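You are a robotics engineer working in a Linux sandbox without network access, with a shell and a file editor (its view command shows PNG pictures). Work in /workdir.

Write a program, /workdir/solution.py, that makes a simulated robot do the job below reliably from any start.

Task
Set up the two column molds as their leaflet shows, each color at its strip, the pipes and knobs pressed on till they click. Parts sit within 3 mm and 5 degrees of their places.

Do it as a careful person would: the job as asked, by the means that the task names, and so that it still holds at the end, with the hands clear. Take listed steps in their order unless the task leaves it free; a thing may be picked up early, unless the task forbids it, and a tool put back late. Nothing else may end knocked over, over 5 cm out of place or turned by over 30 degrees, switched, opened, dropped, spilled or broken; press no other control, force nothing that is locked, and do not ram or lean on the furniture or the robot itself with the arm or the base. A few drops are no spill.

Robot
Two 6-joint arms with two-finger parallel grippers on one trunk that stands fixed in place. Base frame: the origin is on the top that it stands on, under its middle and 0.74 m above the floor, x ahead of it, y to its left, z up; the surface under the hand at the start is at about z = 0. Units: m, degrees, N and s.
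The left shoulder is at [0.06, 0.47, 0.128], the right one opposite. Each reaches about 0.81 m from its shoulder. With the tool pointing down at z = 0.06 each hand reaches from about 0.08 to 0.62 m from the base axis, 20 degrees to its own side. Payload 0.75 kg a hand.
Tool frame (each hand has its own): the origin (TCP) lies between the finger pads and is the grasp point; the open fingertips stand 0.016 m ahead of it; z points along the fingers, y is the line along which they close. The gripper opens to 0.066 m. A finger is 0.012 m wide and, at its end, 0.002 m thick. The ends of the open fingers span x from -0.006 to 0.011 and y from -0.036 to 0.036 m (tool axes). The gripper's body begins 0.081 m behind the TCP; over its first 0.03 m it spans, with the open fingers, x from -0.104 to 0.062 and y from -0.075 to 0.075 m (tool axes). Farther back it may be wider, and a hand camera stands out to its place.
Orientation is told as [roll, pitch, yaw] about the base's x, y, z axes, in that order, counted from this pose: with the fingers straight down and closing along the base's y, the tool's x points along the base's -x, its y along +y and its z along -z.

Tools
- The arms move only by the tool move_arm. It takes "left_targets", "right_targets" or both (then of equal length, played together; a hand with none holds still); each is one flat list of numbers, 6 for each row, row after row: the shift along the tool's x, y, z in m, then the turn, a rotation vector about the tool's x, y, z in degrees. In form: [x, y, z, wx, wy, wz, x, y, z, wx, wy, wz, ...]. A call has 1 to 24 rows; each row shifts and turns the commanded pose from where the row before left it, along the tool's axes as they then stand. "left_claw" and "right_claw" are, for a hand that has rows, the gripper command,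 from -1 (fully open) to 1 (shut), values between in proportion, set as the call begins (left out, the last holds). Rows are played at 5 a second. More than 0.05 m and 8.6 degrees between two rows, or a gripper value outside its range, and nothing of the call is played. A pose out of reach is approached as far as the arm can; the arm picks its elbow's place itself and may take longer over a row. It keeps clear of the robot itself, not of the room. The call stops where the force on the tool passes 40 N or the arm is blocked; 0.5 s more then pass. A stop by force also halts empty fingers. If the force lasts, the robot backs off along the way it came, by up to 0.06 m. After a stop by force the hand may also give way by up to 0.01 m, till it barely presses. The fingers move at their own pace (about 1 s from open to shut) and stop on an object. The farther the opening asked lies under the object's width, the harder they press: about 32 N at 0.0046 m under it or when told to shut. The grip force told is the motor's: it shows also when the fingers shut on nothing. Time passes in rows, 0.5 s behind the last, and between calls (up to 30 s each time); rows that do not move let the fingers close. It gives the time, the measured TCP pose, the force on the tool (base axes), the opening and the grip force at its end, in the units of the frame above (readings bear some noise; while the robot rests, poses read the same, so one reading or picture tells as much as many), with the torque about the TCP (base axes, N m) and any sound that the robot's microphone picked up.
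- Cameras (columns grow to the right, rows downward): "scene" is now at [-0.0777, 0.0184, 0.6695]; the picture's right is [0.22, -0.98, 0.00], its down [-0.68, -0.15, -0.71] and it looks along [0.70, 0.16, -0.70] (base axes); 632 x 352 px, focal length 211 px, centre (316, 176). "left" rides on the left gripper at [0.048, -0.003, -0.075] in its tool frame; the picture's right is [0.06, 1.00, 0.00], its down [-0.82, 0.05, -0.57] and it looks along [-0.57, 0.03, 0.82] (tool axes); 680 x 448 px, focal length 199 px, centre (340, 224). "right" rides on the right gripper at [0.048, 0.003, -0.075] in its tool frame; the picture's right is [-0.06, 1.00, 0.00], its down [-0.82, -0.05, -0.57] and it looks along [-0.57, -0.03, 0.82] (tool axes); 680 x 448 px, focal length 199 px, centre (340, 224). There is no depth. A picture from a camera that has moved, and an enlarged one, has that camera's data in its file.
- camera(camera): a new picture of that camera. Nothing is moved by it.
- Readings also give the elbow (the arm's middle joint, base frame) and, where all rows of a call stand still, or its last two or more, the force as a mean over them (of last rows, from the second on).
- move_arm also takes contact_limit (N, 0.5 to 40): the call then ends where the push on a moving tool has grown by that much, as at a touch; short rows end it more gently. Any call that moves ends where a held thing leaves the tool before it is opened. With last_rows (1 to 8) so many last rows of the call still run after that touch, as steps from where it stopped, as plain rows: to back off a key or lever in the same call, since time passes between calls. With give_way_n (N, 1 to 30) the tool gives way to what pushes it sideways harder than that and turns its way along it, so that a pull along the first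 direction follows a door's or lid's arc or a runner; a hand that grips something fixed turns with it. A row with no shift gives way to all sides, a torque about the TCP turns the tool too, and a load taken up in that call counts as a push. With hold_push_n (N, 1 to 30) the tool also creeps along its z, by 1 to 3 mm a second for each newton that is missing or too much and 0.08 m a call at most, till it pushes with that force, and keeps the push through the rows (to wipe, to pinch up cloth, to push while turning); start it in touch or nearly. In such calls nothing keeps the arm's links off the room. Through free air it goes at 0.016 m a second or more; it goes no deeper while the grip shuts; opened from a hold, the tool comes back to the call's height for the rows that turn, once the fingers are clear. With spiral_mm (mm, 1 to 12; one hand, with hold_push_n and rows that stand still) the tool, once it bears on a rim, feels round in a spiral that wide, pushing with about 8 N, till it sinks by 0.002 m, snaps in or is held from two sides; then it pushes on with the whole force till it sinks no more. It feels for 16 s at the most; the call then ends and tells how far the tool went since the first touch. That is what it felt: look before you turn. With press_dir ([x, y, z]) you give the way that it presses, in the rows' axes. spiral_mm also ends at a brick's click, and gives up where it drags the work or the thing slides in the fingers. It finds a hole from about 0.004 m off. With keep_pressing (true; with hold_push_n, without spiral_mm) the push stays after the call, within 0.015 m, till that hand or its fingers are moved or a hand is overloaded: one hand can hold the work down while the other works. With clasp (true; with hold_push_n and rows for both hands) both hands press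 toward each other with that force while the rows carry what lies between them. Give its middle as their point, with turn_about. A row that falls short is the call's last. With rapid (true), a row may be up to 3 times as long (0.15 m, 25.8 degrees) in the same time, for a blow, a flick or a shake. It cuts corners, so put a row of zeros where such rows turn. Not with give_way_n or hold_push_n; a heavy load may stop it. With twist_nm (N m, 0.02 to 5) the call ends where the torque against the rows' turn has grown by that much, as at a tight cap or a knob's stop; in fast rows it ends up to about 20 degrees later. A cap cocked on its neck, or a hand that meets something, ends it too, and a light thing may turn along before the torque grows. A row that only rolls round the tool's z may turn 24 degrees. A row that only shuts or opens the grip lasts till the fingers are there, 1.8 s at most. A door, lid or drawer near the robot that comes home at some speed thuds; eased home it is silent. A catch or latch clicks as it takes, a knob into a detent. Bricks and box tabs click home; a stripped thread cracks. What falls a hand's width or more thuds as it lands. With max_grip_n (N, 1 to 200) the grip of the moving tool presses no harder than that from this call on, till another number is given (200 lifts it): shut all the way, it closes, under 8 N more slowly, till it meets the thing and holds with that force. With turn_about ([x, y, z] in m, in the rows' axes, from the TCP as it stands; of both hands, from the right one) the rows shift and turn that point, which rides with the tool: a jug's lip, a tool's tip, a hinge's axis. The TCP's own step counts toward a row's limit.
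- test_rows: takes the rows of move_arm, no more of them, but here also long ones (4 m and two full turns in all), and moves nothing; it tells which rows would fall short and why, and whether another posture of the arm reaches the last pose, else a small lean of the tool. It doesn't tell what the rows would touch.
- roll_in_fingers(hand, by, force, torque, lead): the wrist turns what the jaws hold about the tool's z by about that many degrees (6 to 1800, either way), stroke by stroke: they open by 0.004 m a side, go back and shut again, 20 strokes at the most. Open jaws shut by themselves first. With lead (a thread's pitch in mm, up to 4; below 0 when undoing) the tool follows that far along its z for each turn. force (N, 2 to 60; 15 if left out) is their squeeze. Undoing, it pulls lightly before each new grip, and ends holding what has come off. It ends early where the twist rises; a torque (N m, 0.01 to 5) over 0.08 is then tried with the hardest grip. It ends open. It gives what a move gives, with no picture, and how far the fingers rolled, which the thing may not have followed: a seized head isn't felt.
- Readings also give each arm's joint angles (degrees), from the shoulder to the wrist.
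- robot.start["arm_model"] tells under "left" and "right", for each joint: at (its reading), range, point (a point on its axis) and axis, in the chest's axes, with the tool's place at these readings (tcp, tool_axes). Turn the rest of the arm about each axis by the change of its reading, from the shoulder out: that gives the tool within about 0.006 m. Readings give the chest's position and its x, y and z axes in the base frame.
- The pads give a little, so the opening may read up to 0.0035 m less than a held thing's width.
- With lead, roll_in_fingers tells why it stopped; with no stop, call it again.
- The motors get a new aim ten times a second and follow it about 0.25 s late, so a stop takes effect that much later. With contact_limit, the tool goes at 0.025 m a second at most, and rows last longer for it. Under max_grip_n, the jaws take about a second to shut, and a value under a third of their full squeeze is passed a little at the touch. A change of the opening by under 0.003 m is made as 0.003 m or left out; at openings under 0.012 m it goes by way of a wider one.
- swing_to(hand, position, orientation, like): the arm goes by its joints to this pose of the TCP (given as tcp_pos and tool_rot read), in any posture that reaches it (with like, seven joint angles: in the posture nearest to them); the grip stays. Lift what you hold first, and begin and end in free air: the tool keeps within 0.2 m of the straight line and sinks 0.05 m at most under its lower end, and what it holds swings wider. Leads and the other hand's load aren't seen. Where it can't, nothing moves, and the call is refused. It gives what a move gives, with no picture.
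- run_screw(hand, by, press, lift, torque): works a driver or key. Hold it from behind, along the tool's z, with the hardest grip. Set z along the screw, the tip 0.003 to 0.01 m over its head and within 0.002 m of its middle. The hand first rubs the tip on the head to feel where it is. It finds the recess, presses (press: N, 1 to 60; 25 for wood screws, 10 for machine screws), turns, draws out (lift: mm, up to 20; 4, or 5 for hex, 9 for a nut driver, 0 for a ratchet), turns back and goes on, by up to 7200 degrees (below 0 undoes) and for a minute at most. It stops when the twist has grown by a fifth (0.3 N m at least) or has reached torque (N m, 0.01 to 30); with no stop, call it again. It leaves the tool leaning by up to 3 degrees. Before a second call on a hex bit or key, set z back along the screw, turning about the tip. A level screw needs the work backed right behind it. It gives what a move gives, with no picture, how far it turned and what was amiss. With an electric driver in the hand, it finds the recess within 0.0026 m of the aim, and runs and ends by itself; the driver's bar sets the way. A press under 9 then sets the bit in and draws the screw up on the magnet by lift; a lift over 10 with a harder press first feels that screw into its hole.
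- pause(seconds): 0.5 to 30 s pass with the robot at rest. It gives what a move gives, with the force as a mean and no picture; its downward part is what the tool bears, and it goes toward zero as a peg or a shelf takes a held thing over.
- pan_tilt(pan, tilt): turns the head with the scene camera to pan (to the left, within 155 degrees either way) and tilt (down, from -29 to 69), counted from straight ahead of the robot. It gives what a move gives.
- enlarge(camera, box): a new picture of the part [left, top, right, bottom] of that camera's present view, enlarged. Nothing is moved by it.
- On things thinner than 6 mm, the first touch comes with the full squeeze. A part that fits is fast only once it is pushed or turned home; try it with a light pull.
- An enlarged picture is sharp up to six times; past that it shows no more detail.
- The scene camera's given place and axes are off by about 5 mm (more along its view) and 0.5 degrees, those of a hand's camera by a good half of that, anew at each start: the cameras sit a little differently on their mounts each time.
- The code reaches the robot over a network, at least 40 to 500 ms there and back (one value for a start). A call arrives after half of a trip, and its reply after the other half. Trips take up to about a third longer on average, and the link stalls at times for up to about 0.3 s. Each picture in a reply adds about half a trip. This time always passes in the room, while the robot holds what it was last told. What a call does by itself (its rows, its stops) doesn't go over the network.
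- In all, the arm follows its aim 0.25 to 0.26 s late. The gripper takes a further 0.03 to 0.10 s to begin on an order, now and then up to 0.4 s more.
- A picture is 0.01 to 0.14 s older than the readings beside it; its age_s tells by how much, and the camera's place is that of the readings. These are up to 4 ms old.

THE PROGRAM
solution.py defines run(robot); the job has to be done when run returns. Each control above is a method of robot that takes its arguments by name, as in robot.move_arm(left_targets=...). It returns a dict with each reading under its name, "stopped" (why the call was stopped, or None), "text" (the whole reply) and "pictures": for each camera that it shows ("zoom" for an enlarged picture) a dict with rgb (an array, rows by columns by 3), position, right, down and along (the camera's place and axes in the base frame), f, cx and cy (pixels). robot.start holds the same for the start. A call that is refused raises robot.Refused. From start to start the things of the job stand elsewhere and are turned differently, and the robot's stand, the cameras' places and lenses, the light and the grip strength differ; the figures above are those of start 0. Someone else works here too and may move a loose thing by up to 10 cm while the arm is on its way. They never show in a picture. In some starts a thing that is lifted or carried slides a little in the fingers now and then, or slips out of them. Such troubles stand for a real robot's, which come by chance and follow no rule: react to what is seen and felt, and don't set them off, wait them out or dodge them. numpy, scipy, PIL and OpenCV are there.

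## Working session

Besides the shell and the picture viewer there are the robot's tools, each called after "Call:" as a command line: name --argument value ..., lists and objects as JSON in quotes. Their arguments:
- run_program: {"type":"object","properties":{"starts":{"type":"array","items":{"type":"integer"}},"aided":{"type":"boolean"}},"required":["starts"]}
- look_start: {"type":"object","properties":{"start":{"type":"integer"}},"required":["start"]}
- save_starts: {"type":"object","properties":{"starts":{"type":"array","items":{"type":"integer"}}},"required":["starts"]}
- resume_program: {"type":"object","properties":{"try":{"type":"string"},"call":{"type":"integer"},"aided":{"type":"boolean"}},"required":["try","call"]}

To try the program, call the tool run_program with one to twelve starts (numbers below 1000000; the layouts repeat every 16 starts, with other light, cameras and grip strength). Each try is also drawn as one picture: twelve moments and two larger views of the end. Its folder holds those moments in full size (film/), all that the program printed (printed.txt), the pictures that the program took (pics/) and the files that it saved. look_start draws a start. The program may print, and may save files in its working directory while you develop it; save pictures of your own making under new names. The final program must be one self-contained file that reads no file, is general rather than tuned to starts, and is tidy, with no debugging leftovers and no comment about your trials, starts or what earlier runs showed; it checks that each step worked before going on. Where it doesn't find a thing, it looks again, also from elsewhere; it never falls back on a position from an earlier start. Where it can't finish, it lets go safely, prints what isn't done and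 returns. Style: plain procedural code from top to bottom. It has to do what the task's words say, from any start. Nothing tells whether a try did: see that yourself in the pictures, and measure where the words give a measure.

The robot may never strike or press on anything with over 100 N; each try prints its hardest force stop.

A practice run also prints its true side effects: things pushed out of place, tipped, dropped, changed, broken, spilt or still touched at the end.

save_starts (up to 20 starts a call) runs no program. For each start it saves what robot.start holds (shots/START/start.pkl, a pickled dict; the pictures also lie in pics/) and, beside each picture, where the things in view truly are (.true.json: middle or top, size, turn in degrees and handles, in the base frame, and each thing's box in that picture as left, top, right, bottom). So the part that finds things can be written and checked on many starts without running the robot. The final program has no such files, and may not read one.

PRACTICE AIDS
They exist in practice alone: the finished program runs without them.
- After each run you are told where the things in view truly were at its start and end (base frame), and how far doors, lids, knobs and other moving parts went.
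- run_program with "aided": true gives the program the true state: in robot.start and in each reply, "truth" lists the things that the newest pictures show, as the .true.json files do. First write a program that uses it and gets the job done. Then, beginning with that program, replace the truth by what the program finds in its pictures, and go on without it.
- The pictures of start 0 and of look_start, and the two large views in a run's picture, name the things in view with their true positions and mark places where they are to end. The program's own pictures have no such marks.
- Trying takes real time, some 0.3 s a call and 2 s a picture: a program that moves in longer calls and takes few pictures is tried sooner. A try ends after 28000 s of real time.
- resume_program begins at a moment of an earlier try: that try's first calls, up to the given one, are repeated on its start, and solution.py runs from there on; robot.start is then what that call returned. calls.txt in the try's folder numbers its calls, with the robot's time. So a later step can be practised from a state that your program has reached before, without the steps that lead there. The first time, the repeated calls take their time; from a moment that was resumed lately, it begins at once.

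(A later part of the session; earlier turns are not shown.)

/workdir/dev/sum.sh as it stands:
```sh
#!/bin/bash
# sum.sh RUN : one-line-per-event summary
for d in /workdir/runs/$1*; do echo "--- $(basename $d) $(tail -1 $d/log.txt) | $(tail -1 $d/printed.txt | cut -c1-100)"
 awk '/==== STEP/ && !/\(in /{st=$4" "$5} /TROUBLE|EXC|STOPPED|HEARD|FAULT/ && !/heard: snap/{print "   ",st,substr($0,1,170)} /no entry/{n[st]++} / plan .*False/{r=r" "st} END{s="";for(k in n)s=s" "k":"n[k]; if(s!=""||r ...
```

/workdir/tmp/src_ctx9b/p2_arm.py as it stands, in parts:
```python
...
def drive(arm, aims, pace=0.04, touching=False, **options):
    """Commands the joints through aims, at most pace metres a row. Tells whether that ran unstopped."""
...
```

```bash
cd /workdir && dev/sum.sh 040
```

```text
--- 040_start128 369 END clock 521.00 real 497 | Both molds are set up.
    misses (knob blue):1 relays
--- 040_start129 434 END clock 557.90 real 535 | Both molds are set up.
    (pipe blue) 109 STOPPED stopped in row 11 (left hand): the held thing left the tool; the commanded pose is now the measured one
    (pipe blue) 109 HEARD heard: thud, thud
    (pipe blue) 109 TROUBLE it slipped out of the fingers
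    (pipe blue) 130 TROUBLE it was not where it had been seen
    misses (screen pink):1 relays (pipe pink)
--- 040_start130 393 END clock 466.20 real 469 | Both molds are set up.
    misses (knob pink):1 relays
--- 040_start131 399 END clock 527.30 real 489 | Both molds are set up.
    (cup blue) 46 STOPPED stopped in row 9 (right hand): the held thing left the tool; the commanded pose is now the measured one
    (cup blue) 46 TROUBLE it slipped out of the fingers
--- 040_start132 483 END clock 633.20 real 590 | Both molds are set up.
    (cup blue) 36 TROUBLE it was not where it had been seen
    (pipe pink) 182 TROUBLE a pose is out of reach
    misses relays (pipe pink) (pipe pink) (bar None)
--- 040_start136 386 END clock 526.70 real 471 | Both molds are set up.
    misses relays (screen blue)
--- 040_start137 2 END clock 6.70 real 3 | EXC AttributeError("'types.SimpleNamespace' object has no attribute 'backdrop'")
     1 STOPPED stopped in row 18 (right hand): the arm was blocked; the commanded pose is now the measured one
    (cup blue) 2 EXC bodies, load=load)
--- 040_start138 397 END clock 584.70 real 535 | Both molds are set up.
    misses (screen pink):1 relays (bar None)
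--- 040_start139 384 END clock 465.10 real 464 | Both molds are set up.
    misses relays (bar None)
--- 040_start142 471 END clock 600.50 real 558 | Both molds are set up.
    (cup blue) 45 TROUBLE it can't be set down as it is held
    (cup blue) 51 TROUBLE it can't be set down as it is held
    (bar None) 313 TROUBLE the stand was not where it had been seen
    (bar None) 322 TROUBLE the stand was not where it had been seen
    (bar None) 356 STOPPED stopped in row 8 (left hand): the held thing left the tool; the commanded pose is now the measured one
    (bar None) 356 TROUBLE it slipped out of the fingers
--- 040_start143 539 END clock 881.30 real 769 | Not done: bar, blue knob, pink knob
    (bar None) 267 STOPPED stopped in row 6 (left hand): the held thing left the tool; the commanded pose is now the measured one
    (bar None) 267 TROUBLE it slipped out of the fingers
    (bar None) 364 STOPPED stopped in row 9 (left hand): the held thing left the tool; the commanded pose is now the measured one
    (bar None) 364 TROUBLE it slipped out of the fingers
    (bar None) 379 TROUBLE it lies the other way round
    (bar None) 399 TROUBLE it can't be set down as it is held
    (bar None) 435 TROUBLE it can't be set down as it is held
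    (bar None) 469 TROUBLE it can't be set down as it is held
    (bar None) 480 STOPPED stopped in row 6 (left hand): the force on the tool changed by as much as was asked; the commanded pose now lies on the row's line, as far along as the tool g
    (bar None) 505 TROUBLE it can't be set down as it is held
    (bar None) 513 STOPPED stopped in row 8 (left hand): the held thing left the tool; the commanded pose is now the measured one
    (bar None) 513 HEARD heard: thud
    (bar None) 513 TROUBLE it slipped out of the fingers
    (bar None) 523 TROUBLE it can't be reached
    (bar None) 532 TROUBLE it lies the other way round
    (bar None) 539 TROUBLE it can't be reached
    misses relays (bar None) (bar None) (bar None) (bar None) (bar None) (bar None)
--- 040_start147 246 END clock 339.50 real 323 | Not done: blue screen, pink screen, bar, blue knob, pink knob
    (pipe pink) 173 STOPPED stopped in row 1 (left hand): the force on the tool passed its limit at 40 N (the readings are from after the stop); the commanded pose is now the measured on
    (pipe pink) 178 STOPPED stopped in row 5 (left hand): the force on the tool passed its limit at 40 N (the readings are from after the stop); the commanded pose is now the measured on
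    (screen blue) 230 TROUBLE it can't be set down as it is held
    (screen blue) 231 STOPPED stopped in row 22 (left hand): the arm was blocked; the commanded pose is now the measured one
    (screen blue) 231 TROUBLE the arm was stopped on its way
    (screen blue) 232 TROUBLE the arm was stopped on its way
    (screen blue) 233 TROUBLE the arm was stopped on its way
    (screen blue) 234 TROUBLE the arm was stopped on its way
    (screen blue) 235 TROUBLE the arm was stopped on its way
    (screen blue) 236 TROUBLE the arm was stopped on its way
    (screen blue) 237 TROUBLE the arm was stopped on its way
    (screen blue) 238 TROUBLE the arm was stopped on its way
    (screen blue) 239 TROUBLE the arm was stopped on its way
    (screen blue) 240 TROUBLE the arm was stopped on its way
    (screen blue) 241 TROUBLE the arm was stopped on its way
    (screen blue) 242 TROUBLE the arm was stopped on its way
    (screen blue) 243 TROUBLE the arm was stopped on its way
    (screen blue) 243 TROUBLE a pose is out of reach
    (screen blue) 245 STOPPED stopped in row 11 (left hand): the arm was blocked; the commanded pose is now the measured one
    (screen blue) 245 TROUBLE the hand met something
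    (screen blue) 246 TROUBLE the arm was stopped on its way
    misses (pipe pink):1 relays
```

```bash
cd /workdir && cat runs/040_start137/log.txt | cut -c1-200; cat runs/040_start137/drive.jsonl | cut -c1-520; python3 - <<'E'
import json,glob
for d in sorted(glob.glob('/workdir/runs/0[34]*/drive.jsonl')):
    L=open(d).readlines()
    a,b=json.loads(L[0]),json.loads(L[1]) if len(L)>1 else None
    if a['by']=='begin' and d.split('/')[-2][:3] in('034','040'): print(d.split('/')[-2][4:],[round(x) for x in a['before']],[round(x) for x in b['before']],a['stopped'],b['stopped'])
E
```

```text
0 lens right [-0.7 0.0 1.9 -3.5 -1.2 -0.1] 1.00
1 STOPPED stopped in row 18 (right hand): the arm was blocked; the commanded pose is now the measured one
1 lens left [0.2 0.3 -0.4 -0.4 -3.0 1.2] 1.00
2 ==== STEP (cup blue) clock 6.70 real 3
2 EXC bodies, load=load)
  File "solution.py", line 917, in clearance
    rooms = [room(fingers, bodies) * (3 if target else 1), room(hand, bodies + [target] * bool(target)) - 0.002,
             ~~~~^^^^^^^^^^^^^^^^^
  File "solution.py", line 915, in room
    return np.min([distance_to(points, obstacles), distance_to_room(points), points[..., 2]], (0, 2))
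                                                   ~~~~~~~~~~~~~~~~^^^^^^^^
  File "solution.py", line 890, in distance_to_room
    leaflets = np.maximum(before_backdrop(points), z - LEAFLET_HEIGHT)
                          ~~~~~~~~~~~~~~~^^^^^^^^
  File "solution.py", line 766, in before_backdrop
    return np.interp(points[..., 1], GRID_Y, world.backdrop) + points[..., 2] * LEAFLET_SLOPE - points[..., 0]
                                             ^^^^^^^^^^^^^^
AttributeError: 'types.SimpleNamespace' object has no attribute 'backdrop'

2 END clock 6.70 real 3
{"call": 1, "by": "begin", "side": "right", "touching": false, "stopped": true, "opening": 0.066, "held": null, "force": [-3.6, -0.3, -6.9], "clock": 4.8, "before": [64.525, 50.018, 13.489, 0.027, 118.043, 64.364], "aimed": [64.525, 48.907, 13.213, 0.028, 118.047, 64.364], "aim": [-0.16, -16.213, 84.889, -0.12, 89.792, -0.14], "q": [1.007, 32.83, 1.706, -0.223, 126.661, 1.344], "sag": [0.0, 0.0, 0.0, 0.0, 0.0, 0.0], "play": [0.16, 0.6, 0.3, 0.12, 0.15, 0.14]}
{"call": 2, "by": "begin", "side": "left", "touching": false, "stopped": false, "opening": 0.066, "held": null, "force": [-0.5, -0.7, 1.0], "clock": 6.7, "before": [25.087, -5.123, 84.814, -0.092, 101.092, 24.934], "aimed": [25.087, -5.801, 84.508, -0.093, 101.094, 24.934], "aim": [-0.16, -16.213, 84.889, 0.12, 89.792, -0.14], "q": [-0.171, -16.113, 85.304, 0.12, 89.804, 0.207], "sag": [0.0, 0.0, 0.0, 0.0, 0.0, 0.0], "play": [0.16, 0.6, 0.3, 0.12, 0.15, 0.14]}
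start112 [57, 48, 17, 0, 116, 56] [18, -5, 93, 0, 92, 18] False False
start113 [0, -4, 99, 0, 85, 0] [6, -8, 83, 0, 105, 6] False False
start114 [63, 39, 29, 0, 113, 63] [38, -4, 83, 0, 101, 38] False False
start115 [0, -4, 99, 0, 85, 0] [38, -4, 81, 0, 104, 37] False False
start118 [64, 39, 34, 0, 108, 64] [29, 3, 82, 0, 96, 29] False False
start124 [63, 34, 42, 0, 104, 63] [23, 2, 85, 0, 94, 23] False False
start125 [0, -4, 99, 0, 85, 0] [21, -11, 91, 0, 101, 20] False False
start126 [56, 43, 26, 0, 112, 56] [16, -5, 82, 0, 103, 16] False False
start127 [0, -4, 99, 0, 85, 0] [16, -18, 97, 0, 102, 16] False False
start133 [55, 34, 42, 0, 105, 55] [49, -1, 79, 0, 103, 49] False False
start134 [64, 42, 28, 0, 111, 64] [39, -1, 94, 0, 88, 38] False False
start135 [63, 35, 40, 0, 105, 63] [7, -13, 97, 0, 97, 7] False False
start128 [55, 35, 41, 0, 105, 55] [37, -7, 80, 0, 108, 37] False False
start129 [64, 41, 31, 0, 110, 64] [2, -13, 99, 0, 95, 2] False False
start130 [62, 30, 46, 0, 106, 62] [25, -10, 84, 0, 107, 25] False False
start131 [64, 39, 34, 0, 108, 64] [21, -14, 97, 0, 98, 21] False False
start132 [57, 49, 15, 0, 117, 56] [49, -2, 73, 0, 110, 49] False False
start136 [0, -4, 99, 0, 85, 0] [36, -11, 81, 0, 111, 36] False False
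start137 [65, 50, 13, 0, 118, 64] [25, -5, 85, 0, 101, 25] True False
start138 [63, 34, 42, 0, 105, 63] [49, 0, 80, 0, 101, 49] False False
start139 [55, 36, 40, 0, 106, 55] [32, -9, 94, 0, 96, 32] False False
start142 [55, 33, 45, 0, 103, 55] [34, 0, 88, 0, 93, 34] False False
start143 [0, -4, 99, 0, 85, 0] [18, -24, 101, 0, 103, 18] False False
start147 [63, 35, 40, 0, 105, 63] [37, -4, 76, 0, 109, 37] False False
```

View /workdir/runs/040_start137/film.png

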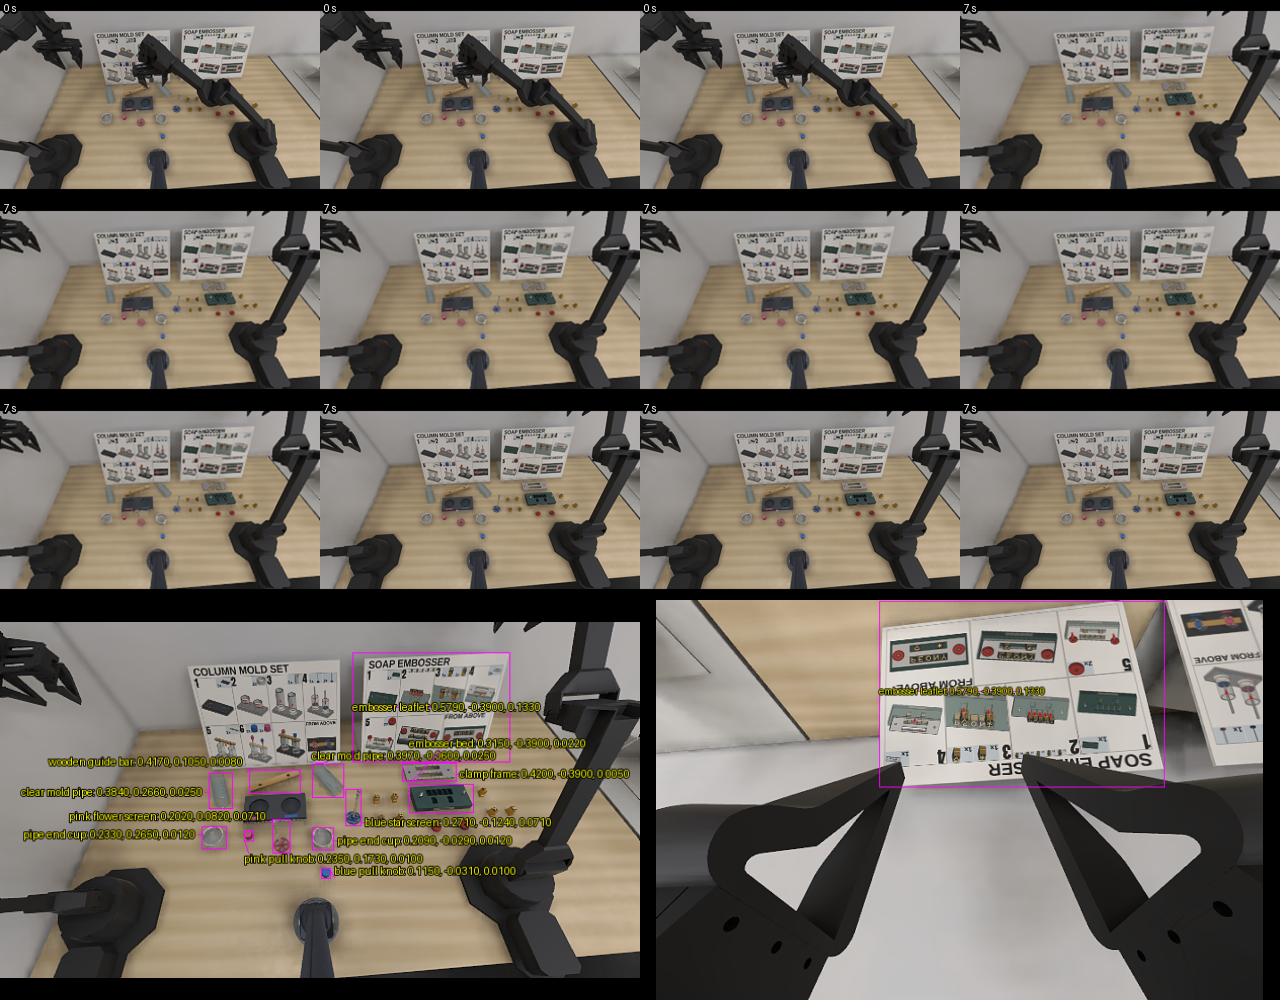

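```bash
cd /workdir; wc -l src/*.py; cat src/p1_head.py src/p2_*.py
```

```text
  163 src/p1_head.py
  149 src/p2_arm.py
  310 src/p3_edges.py
  224 src/p4_find.py
  300 src/p5_plan.py
  345 src/p6_look.py
  384 src/p7_handle.py
   85 src/p8_job.py
 1960 total
"""Sets up the two column molds in the leaflet's order: cups, pipes, screens, guide bar, knobs.

Parts are found by colour in the head camera and measured by fitting their edges. The stand is the
reference that all three cameras and both arms are calibrated against. Units: m, rad, N.
"""
import re
from collections import Counter
from functools import lru_cache, partial
from itertools import compress, dropwhile, product
from types import SimpleNamespace as Record

import cv2
import numpy as np
from scipy import ndimage
from scipy.optimize import least_squares
from scipy.spatial import ConvexHull
from scipy.spatial.transform import Rotation

DEG = np.pi / 180
UP = np.array([0.0, 0.0, 1.0])

# The kit. A part's frame has z up, as assembled, and its origin in the middle of its foot.
STAND_HALF_WIDTH, STAND_HALF_LENGTH, STAND_HEIGHT, PLINTH_HEIGHT = 0.042, 0.089, 0.022, 0.009
SEAT_OFFSET, RECESS_RADIUS, RECESS_DEPTH = 0.046, 0.0289, 0.01
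STRIP_X, STRIP_HALF_WIDTH, STRIP_HALF_LENGTH = -0.036, 0.0042, 0.0182
CUP_RADIUS, CUP_BORE, CUP_HEIGHT, CUP_CHAMFER, CUP_FLOOR = 0.028, 0.0253, 0.024, 0.0012, 0.006
PIPE_RADIUS, PIPE_BORE, PIPE_LENGTH, PIPE_CHAMFER = 0.025, 0.0224, 0.1, 0.0002
DISC_RADIUS, DISC_HEIGHT = 0.0212, 0.0035
ROD_RADIUS, ROD_LENGTH, ROD_TIP_RADIUS, ROD_TAPER = 0.004, 0.142, 0.0025, 0.002
BAR_HALF_WIDTH, BAR_HALF_LENGTH, BAR_HEIGHT, HOLE_RADIUS = 0.011, 0.08, 0.015, 0.00495
LUG_HALF_WIDTH, LUG_HALF_LENGTH, LUG_HEIGHT = 0.009, 0.0195, 0.004
KNOB_RADIUS, KNOB_HEIGHT, KNOB_ROUNDING, KNOB_BORE_DEPTH = 0.011, 0.02, 0.002, 0.012

# The round parts as upright cylinders to keep clear of: radius and height.
CYLINDERS = {
    "cup": [(CUP_RADIUS, CUP_HEIGHT)],
    "pipe": [(PIPE_RADIUS, PIPE_LENGTH)],
    "screen": [(DISC_RADIUS, DISC_HEIGHT), (ROD_RADIUS + 0.002, ROD_LENGTH)],
    "knob": [(KNOB_RADIUS, KNOB_HEIGHT)],
}

# The arms.
SHOULDER = np.array([0.06, 0.47, 0.128])
UPPER_ARM, FOREARM, HAND_LENGTH = np.array([0.05955, 0.0, 0.3]), 0.3, 0.1998
FLANGE_TO_TOOL = np.array([[0.0, 0.0, 1.0], [0.0, 1.0, 0.0], [-1.0, 0.0, 0.0]])
TOOL_DOWN = np.diag([-1.0, 1.0, -1.0])
JOINT_LOW = np.array([-100, -26, 24, -100, 15, -170]) * DEG
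JOINT_HIGH = np.array([100, 66, 165, 100, 121, 170]) * DEG
PARKED = np.array([0, -15, 85, 0, 90, 0]) * DEG
STIFFNESS = np.array([60.0, 230.0, 235.0, 60.0, 150.0, 30.0])
SAG_PER_LEVER = np.array([0, 2.6, 1.3, 4.5, 1.7, 0]) * DEG
JOINT_PLAY = np.array([0.16, 0.6, 0.3, 0.12, 0.15, 0.14]) * DEG
FULL_OPENING = 0.066

# Corners of a finger in tool axes, y counted outward from the opening: four at the tip, four at the root.
FINGER = np.array([[-0.0019, 0.0, 0.0147], [0.0079, 0.0, 0.0147], [-0.0019, 0.0015, 0.0147], [0.0079, 0.0015, 0.0147],
                   [-0.024, 0.0061, -0.046], [0.02, 0.0061, -0.046], [-0.02, 0.0285, -0.046], [0.0199, 0.0285, -0.046]])
FINGER_CARRIAGE = ([-0.025, 0.0, -0.08], [0.024, 0.029, -0.042])
FINGER_RAIL = ([-0.038, -0.075, -0.1], [0.03, 0.075, -0.078])

# The other bulk of a hand, as boxes in tool axes: motor, depth camera, hand camera.
HAND_BOXES = (([-0.04, -0.022, -0.135], [0.02, 0.022, -0.1]), ([-0.112, -0.021, -0.137], [-0.06, 0.021, -0.095]),
              ([0.03, -0.014, -0.1], [0.062, 0.014, -0.07]))

# The table is mapped on this grid. Things on it that are no part of the kit count as this high.
GRID_STEP = 0.004
GRID_X, GRID_Y = np.arange(-0.1, 0.8, GRID_STEP), np.arange(-0.6, 0.76, GRID_STEP)
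TABLE = np.stack(np.broadcast_arrays(GRID_X[:, None], GRID_Y, 0.0), -1)
CLUTTER_HEIGHT, LEAFLET_HEIGHT, LEAFLET_SLOPE = 0.04, 0.27, np.tan(19 * DEG)

# How each kind is held: the width between the fingers, the spare room on each side when they open, the height
# of the pinch on the part and its depth in the tool, the squeeze, the tool's best tilt from the part's axis,
# and the share of its edges that have to show before the fingers close.
HOLDS = {
    "cup": Record(width=0.056, spare=0.005, height=0.018, depth=0.01, force=12, tilt=0, support=0.7),
    "pipe": Record(width=0.05, spare=0.008, height=0.058, depth=0.007, force=30, tilt=45, support=0.65),
    "screen": Record(width=0.008, spare=0.011, height=0.124, depth=0.007, force=20, tilt=0, support=0.7),
    "fallen screen": Record(width=0.008, spare=0.007, height=0.071, depth=0.011, force=20, tilt=60, support=0.7),
    "bar": Record(width=0.022, spare=0.008, height=0.0105, depth=0.01, force=20, tilt=0, support=0.75),
    "bar on edge": Record(width=0.0105, spare=0.005, height=0.006, depth=0.009, force=20, tilt=0, support=0.75),
    "knob": Record(width=0.022, spare=0.008, height=0.012, depth=0.009, force=30, tilt=0, support=0.7),
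}
PINCH_X, HOVER = 0.002, 0.06
AWKWARD = 10

# Where each kind ends: the height of its foot, the kind that takes it, how far above that it is first looked at,
# its slant as it enters, and whether it is pressed on till it clicks.
CUP_FOOT = STAND_HEIGHT - RECESS_DEPTH
PIPE_FOOT = CUP_FOOT + CUP_FLOOR
SEATS = {
    "cup": Record(height=CUP_FOOT, onto="stand", staging=0.025, slant=6 * DEG, clicks=False),
    "pipe": Record(height=PIPE_FOOT, onto="cup", staging=0.025, slant=0, clicks=True),
    "screen": Record(height=PIPE_FOOT, onto="pipe", staging=0.02, slant=0, clicks=False),
    "bar": Record(height=PIPE_FOOT + PIPE_LENGTH - LUG_HEIGHT, onto="screen", staging=0.04, slant=0, clicks=False),
    "knob": Record(height=PIPE_FOOT + ROD_LENGTH - KNOB_BORE_DEPTH, onto="screen", staging=0.06, slant=0, clicks=True),
}
PRESS_FORCES = (5, 10, 15, 20, 25, 30)
PARTS = [("screen", "pink"), ("screen", "blue"), ("knob", "pink"), ("knob", "blue"), ("bar", "tan"),
         ("pipe", "grey"), ("pipe", "grey"), ("cup", "grey"), ("cup", "grey")]
STEPS = [(kind, colour) for kind in SEATS for colour in ([None] if kind == "bar" else ["blue", "pink"])]
ATTEMPTS = 14
HEAD_DIRECTIONS = ((12, 58), (28, 52), (-5, 52))

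world = Record()


class Trouble(Exception):
    """A step did not work."""


# ---------------------------------------------------------------- poses


def spin(axis, angle):
    """Rotation matrices about the x (0), y (1) or z (2) axis."""
    angle = np.asarray(angle, float)
    i, j = (axis + 1) % 3, (axis + 2) % 3
    R = np.zeros(angle.shape + (3, 3))
    R[..., axis, axis] = 1
    R[..., i, i] = R[..., j, j] = np.cos(angle)
    R[..., j, i] = np.sin(angle)
    R[..., i, j] = -np.sin(angle)
    return R


def pose(position=(0, 0, 0), R=np.eye(3)):
    position = np.asarray(position, float)
    T = np.zeros(np.broadcast_shapes(position.shape[:-1], R.shape[:-2]) + (4, 4))
    T[..., :3, :3], T[..., :3, 3], T[..., 3, 3] = R, position, 1
    return T


def inverse(T):
    return np.linalg.inv(T)


def carry(T, points):
    return np.asarray(points) @ np.swapaxes(T[..., :3, :3], -1, -2) + (T[..., None, :3, 3] if T.ndim > 2 else T[:3, 3])


def shifted(T, shift):
    return pose(T[..., :3, 3] + shift, T[..., :3, :3])


def nudged(T, twist):
    """The pose turned about its origin by twist[:3] and shifted by twist[3:]."""
    return pose(T[:3, 3] + twist[3:], Rotation.from_rotvec(twist[:3]).as_matrix() @ T[:3, :3])


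def twist_between(start, end):
    return np.r_[Rotation.from_matrix(end[:3, :3] @ start[:3, :3].T).as_rotvec(), end[:3, 3] - start[:3, 3]]


def length(vectors):
    return np.linalg.norm(vectors, axis=-1)


def unit(vectors):
    return vectors / (length(vectors)[..., None] + 1e-12)


def lean(T):
    return np.arccos(np.clip(T[2, 2], -1, 1))


# ---------------------------------------------------------------- arm kinematics


def chain(arm, q):
    """Tool pose, points on the six joint axes and their directions, for joint angles as read."""
    q = np.asarray(q)
    turret = spin(2, arm.sign * q[..., 0])
    upper = turret @ spin(1, q[..., 1])
    fore = upper @ spin(1, q[..., 2] - np.pi / 2)
    rolled = fore @ spin(0, arm.sign * q[..., 3])
    flange = rolled @ spin(1, q[..., 4]) @ spin(0, arm.sign * q[..., 5])
    elbow = arm.shoulder + upper @ UPPER_ARM
    wrist = elbow + FOREARM * fore[..., 0]
    shoulder = np.broadcast_to(arm.shoulder, elbow.shape)
    points = [shoulder, shoulder, elbow, wrist, wrist, wrist]
    axes = [arm.sign * turret[..., 2], turret[..., 1], turret[..., 1],
            arm.sign * fore[..., 0], rolled[..., 1], arm.sign * flange[..., 0]]
    return pose(wrist + HAND_LENGTH * flange[..., 0], flange @ FLANGE_TO_TOOL), np.array(points), np.array(axes)


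def tool_pose(arm, q=None):
    """Where the tool truly is, as far as the calibration knows."""
    return arm.correction @ chain(arm, (arm.q if q is None else q) + arm.offsets)[0]


def joints_for(arm, T):
    """Joint angles that truly bring the tool to the poses T; NaN where they are out of reach."""
    T = inverse(arm.correction) @ T
    wrist = T[..., :3, 3] - HAND_LENGTH * T[..., :3, 2] - arm.shoulder
    heading, radius, height = np.arctan2(wrist[..., 1], wrist[..., 0]), length(wrist[..., :2]), wrist[..., 2]
    reach, upper = length(wrist), length(UPPER_ARM)
    bend = np.arccos(np.clip((upper**2 + reach**2 - FOREARM**2) / (2 * upper * reach), -1, 1))
    rise = np.arctan2(height, radius) + bend
    slope = np.arctan2(height - upper * np.sin(rise), radius - upper * np.cos(rise))
    shoulder = np.arctan2(UPPER_ARM[2], UPPER_ARM[0]) - rise
    M = np.swapaxes(spin(2, heading) @ spin(1, -slope), -1, -2) @ T[..., :3, :3] @ FLANGE_TO_TOOL.T
    q = np.stack([arm.sign * heading, shoulder, np.pi / 2 - shoulder - slope,
                  arm.sign * np.arctan2(M[..., 1, 0], -M[..., 2, 0]), np.arccos(np.clip(M[..., 0, 0], -1, 1)),
                  arm.sign * np.arctan2(M[..., 0, 1], M[..., 0, 2])], -1) - arm.offsets
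    reached = (reach < upper + FOREARM - 0.003) & np.all((q > JOINT_LOW - 2 * DEG) & (q < JOINT_HIGH + 2 * DEG), -1)
    return np.where(reached[..., None], q, np.nan)


def jacobian(arm, q, point):
    """Turn of the tool and shift of a point that rides with it, for a turn of each joint."""
    _, points, axes = chain(arm, q)
    return np.c_[axes, np.cross(axes, point - points)].T


def read_joints(arm, reply):
    """The joint angles, refined with the finer readings of the tool's pose and the elbow."""
    q = np.delete(np.array(reply[arm.side + "_joint angles"], float), 2) * DEG
    turn = Rotation.from_euler("xyz", reply[arm.side + "_tool_rot"], degrees=True).as_matrix()
    T, points, _ = chain(arm, q)
    miss = twist_between(T, pose(reply[arm.side + "_tcp_pos"], turn @ TOOL_DOWN))
    at_elbow = jacobian(arm, q, points[2])[3:] * [1, 1, 0, 0, 0, 0]
    weights = np.r_[np.ones(9), np.full(6, 6.0)]
    A = np.vstack([np.eye(6), jacobian(arm, q, T[:3, 3]), at_elbow])
    b = np.r_[np.zeros(6), miss, reply[arm.side + "_elbow"] - points[2]]
    return q + np.linalg.lstsq(A * weights[:, None], b * weights, rcond=None)[0]


def new_arm(side, start):
    sign = -1 if side == "left" else 1
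    arm = Record(side=side, sign=sign, shoulder=SHOULDER * [1, -sign, 1], opening=start[side + "_grip_width"],
                 held=None, sag=np.zeros(6), play=JOINT_PLAY, offsets=np.zeros(6), mounting=pose(), correction=pose(),
                 sightings=[], lens_doubt=0.003)
    arm.q = read_joints(arm, start)
    arm.aim = arm.q + 0.8 * lag_at(arm, arm.q)[0]
    arm.lens = inverse(tool_pose(arm)) @ camera_pose(start["pictures"][side])
    return arm


# ---------------------------------------------------------------- arm motion


def rows_along(arm, aims, pace):
    """Rows for move_arm that take the commanded joint angles through the given ones."""
    rows, last = [], arm.aim
    for aim in aims:
        count = 1
        while True:
            poses = chain(arm, np.linspace(last, aim, count + 1))[0]
            steps = inverse(poses[:-1]) @ poses[1:]
            turns = Rotation.from_matrix(steps[:, :3, :3]).as_rotvec(degrees=True)
            excess = max(length(steps[:, :3, 3]).max() / pace, length(turns).max() / min(8, 250 * pace))
            if excess <= 1:
                break
            count = int(count * excess) + 1
        rows += np.c_[steps[:, :3, 3], turns].tolist()
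        last = aim
    return rows


def drive(arm, aims, pace=0.04, touching=False, **options):
    """Commands the joints through aims, at most pace metres a row. Tells whether that ran unstopped."""
    rows, before, stopped = rows_along(arm, aims, pace), arm.q, None
    while rows and not stopped:
        batch, rows = rows[:24], rows[24:]
        reply = world.robot.move_arm(**{arm.side + "_targets": [x for row in batch for x in row]}, **options)
        stopped = reply["stopped"]
        heard(reply)  #D
        world.clicked = world.clicked or bool(re.search("heard:.*(snap|click)", reply["text"]))
    arm.q, arm.opening = read_joints(arm, reply), reply[arm.side + "_grip_width"]
    arm.force = np.array(reply[arm.side + "_ft_force"])  #D
    trace(arm, before, arm.aim, aims[-1], touching, stopped)  #D
    last_step = aims[-1] - [arm.aim, *aims][-2]
    arm.aim = arm.q + lag_at(arm, arm.q)[0] if stopped else aims[-1]
    if not stopped and not touching:
        learn_lag(arm, arm.q - before, last_step)
    if arm.held is not None and not holds(arm):
        arm.held.T, arm.held.fell, arm.held = None, True, None
        raise Trouble("it slipped out of the fingers")
    return not stopped


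def holds(arm):
    return abs(arm.opening - arm.hold.width) < 0.0045


def lag_at(arm, q):
    """How far the joints trail their command at q: their sag under the hand's weight, and their friction's play."""
    T, points, _ = chain(arm, q)
    lever = jacobian(arm, q, (points[3] + T[:3, 3]) / 2)[5]
    return arm.sag + SAG_PER_LEVER * lever, arm.play * [1, max(-lever[1], 0.15) / 0.4, 1, 1, 1, 1]


def learn_lag(arm, moved, last_step):
    """Corrects sag and play by how far the joints trail their command after a move through free air."""
    sag, play = lag_at(arm, arm.q)
    excess = arm.aim - arm.q - sag
    way = np.where(np.abs(moved) > 0.1 * DEG, np.sign(moved), np.sign(excess) * (np.abs(excess) > play))
    way *= way * last_step >= [0, 1e-6, 0, 0, 0, 0]
    surprise = np.clip(excess - way * play, -DEG, DEG) * np.abs(way)
    arm.sag = arm.sag + surprise * np.where(np.abs(moved) > 3 * DEG, 0.2, 0.3)
    arm.play = np.clip(arm.play + 0.06 * way * surprise, 0.5 * JOINT_PLAY, 2 * JOINT_PLAY)


def aim_for(arm, q, last=None):
    """The command that brings the joints from last to q in spite of their sag and friction."""
    step, (sag, play) = q - (arm.q if last is None else last), lag_at(arm, q)
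    return q + sag + play * np.where(np.abs(step) > 0.02 * DEG, np.sign(step), 0)


def set_grip(arm, opening, force=200):
    claw = float(np.clip(1 - 2 * opening / FULL_OPENING, -1, 1))
    drive(arm, [arm.aim], touching=True, max_grip_n=force, **{arm.side + "_claw": claw})
```

```bash
cd /workdir; cat src/p8_job.py; cat dev/build.sh; cat dev/sum.sh; ls runs | tail -20
```

```text
# ---------------------------------------------------------------- the job


def begin(robot):
    """Sets up what is known and lifts both hands aside."""
    vars(world).clear()
    vars(world).update(robot=robot, clicked=False, random=np.random.default_rng(0), part=None, setbacks=0, seats={},
                       head_error=pose(), head_direction=None, stand=new_body("stand", None))
    world.cameras = {name: new_view(picture, None) for name, picture in robot.start["pictures"].items()}
    world.arms = {side: new_arm(side, robot.start) for side in ("right", "left")}
    world.parts = [new_body(kind, None, colour) for kind, colour in PARTS]
    for arm in world.arms.values():
        measure_lens(arm, robot.start["pictures"][arm.side])
        drive(arm, [arm.aim - np.eye(6)[1] * 12 * DEG, aim_for(arm, PARKED)])


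def steps_left():
    """The steps from the first one on whose part is not in its place."""
    done = [(part.kind, part.seat) for part in world.parts if part.placed]
    return list(dropwhile(done.__contains__, STEPS))


def advance(kind, colour):
    """Brings a part to its place, or else to where it can be taken there from."""
    choices = [part for part in world.parts
               if part.kind == kind and part.colour in (colour, "grey", "tan") and not part.placed]
    survey(choices)
    if steps_left()[:1] != [(kind, colour)]:
        return
    for arm in world.arms.values():
        if arm.held is not None:
            return install(arm, colour) if arm.tries == 1 and arm.held.kind == kind else put_back(arm)
    if kind == "cup" and any(part.placed and part.seat == colour for part in world.parts):
        raise Trouble(f"the {colour} mold has been knocked out of its recess")
    goal, lift = nominal_pose(kind, colour), staging_height(kind, colour) + 0.008
    found = [part for part in choices if part.T is not None]
    for world.part in sorted(found, key=lambda part: length(part.T[:3, 3] - goal[:3, 3])):
        plan = plan_for(world.part, goal, lift)
        if plan.cost < np.inf:
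            break
    else:
        refute(world.part)
        raise Trouble("it can't be reached")
    note("plan", kind, colour, plan.arm.side, np.arctan2(plan.grasp[2, 0], -plan.grasp[2, 2]) / DEG, plan.cost, plan.goal is goal)  #D
    learn_arm(plan.arm)
    pick_up(world.part, plan)
    return install(plan.arm, colour) if plan.goal is goal else set_down(plan.arm, plan.goal)


def succeeds(action, *arguments):
    """Runs an action and tells whether it went without trouble, a refused call or a fit that has no solution."""
    try:
        action(*arguments)
    except (Trouble, world.robot.Refused, ValueError) as trouble:
        if isinstance(trouble, ValueError): note("EXC", _tb.format_exc()[-900:])  #D
        print(f"Trouble: {trouble}")
        note("TROUBLE", trouble)  #D
        return False
    return True


def run(robot):
    begin(robot)
    attempts, setbacks = Counter(), Counter()
    while steps_left() and attempts[steps_left()[0]] < ATTEMPTS:
        step = steps_left()[0]
        if not attempts[step]: checkpoint(*step)  #D
        attempts[step] += 1
        world.setbacks = setbacks[step]
        if not succeeds(advance, *step):
            setbacks[step] += 1
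            for arm in world.arms.values():
                if not is_parked(arm):
                    succeeds(back_off, arm)
        if not steps_left():
            succeeds(survey)
    for arm in world.arms.values():
        if arm.held is not None and not succeeds(put_back, arm) and arm.held is not None:
            tool = tool_pose(arm)
            succeeds(let_go, arm, shifted(tool, -carry(tool, load_of(arm))[:, 2].min() * UP))
        succeeds(park, arm)
    missing = [" ".join(filter(None, (colour, kind))) for kind, colour in steps_left()]
    print("Not done: " + ", ".join(missing) if missing else "Both molds are set up.")
#!/bin/bash
# build.sh [nsteps] [checkpoint]   |  build.sh final
cd /workdir
if [ "$1" = final ]; then cat src/p*.py | grep -v '#D$' > solution.py
else (cat src/p*.py dev/tail.py $3; echo "NSTEPS=${1:-99}"; echo "RESUME='${2:+/workdir/$2}'") > solution.py; fi
python3 -m py_compile solution.py && wc -l solution.py
#!/bin/bash
# sum.sh RUN : one-line-per-event summary
for d in /workdir/runs/$1*; do echo "--- $(basename $d) $(tail -1 $d/log.txt) | $(tail -1 $d/printed.txt | cut -c1-100)"
 awk '/==== STEP/ && !/\(in /{st=$4" "$5} /TROUBLE|EXC|STOPPED|HEARD|FAULT/ && !/heard: snap/{print "   ",st,substr($0,1,170)} /no entry/{n[st]++} / plan .*False/{r=r" "st} END{s="";for(k in n)s=s" "k":"n[k]; if(s!=""||r!="")print "    misses"s" relays"r}' $d/log.txt; done
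034_start133
034_start134
034_start135
035_start115
036_start115
037_start113
038_start115
039_start113
040_start128
040_start129
040_start130
040_start131
040_start132
040_start136
040_start137
040_start138
040_start139
040_start142
040_start143
040_start147
```

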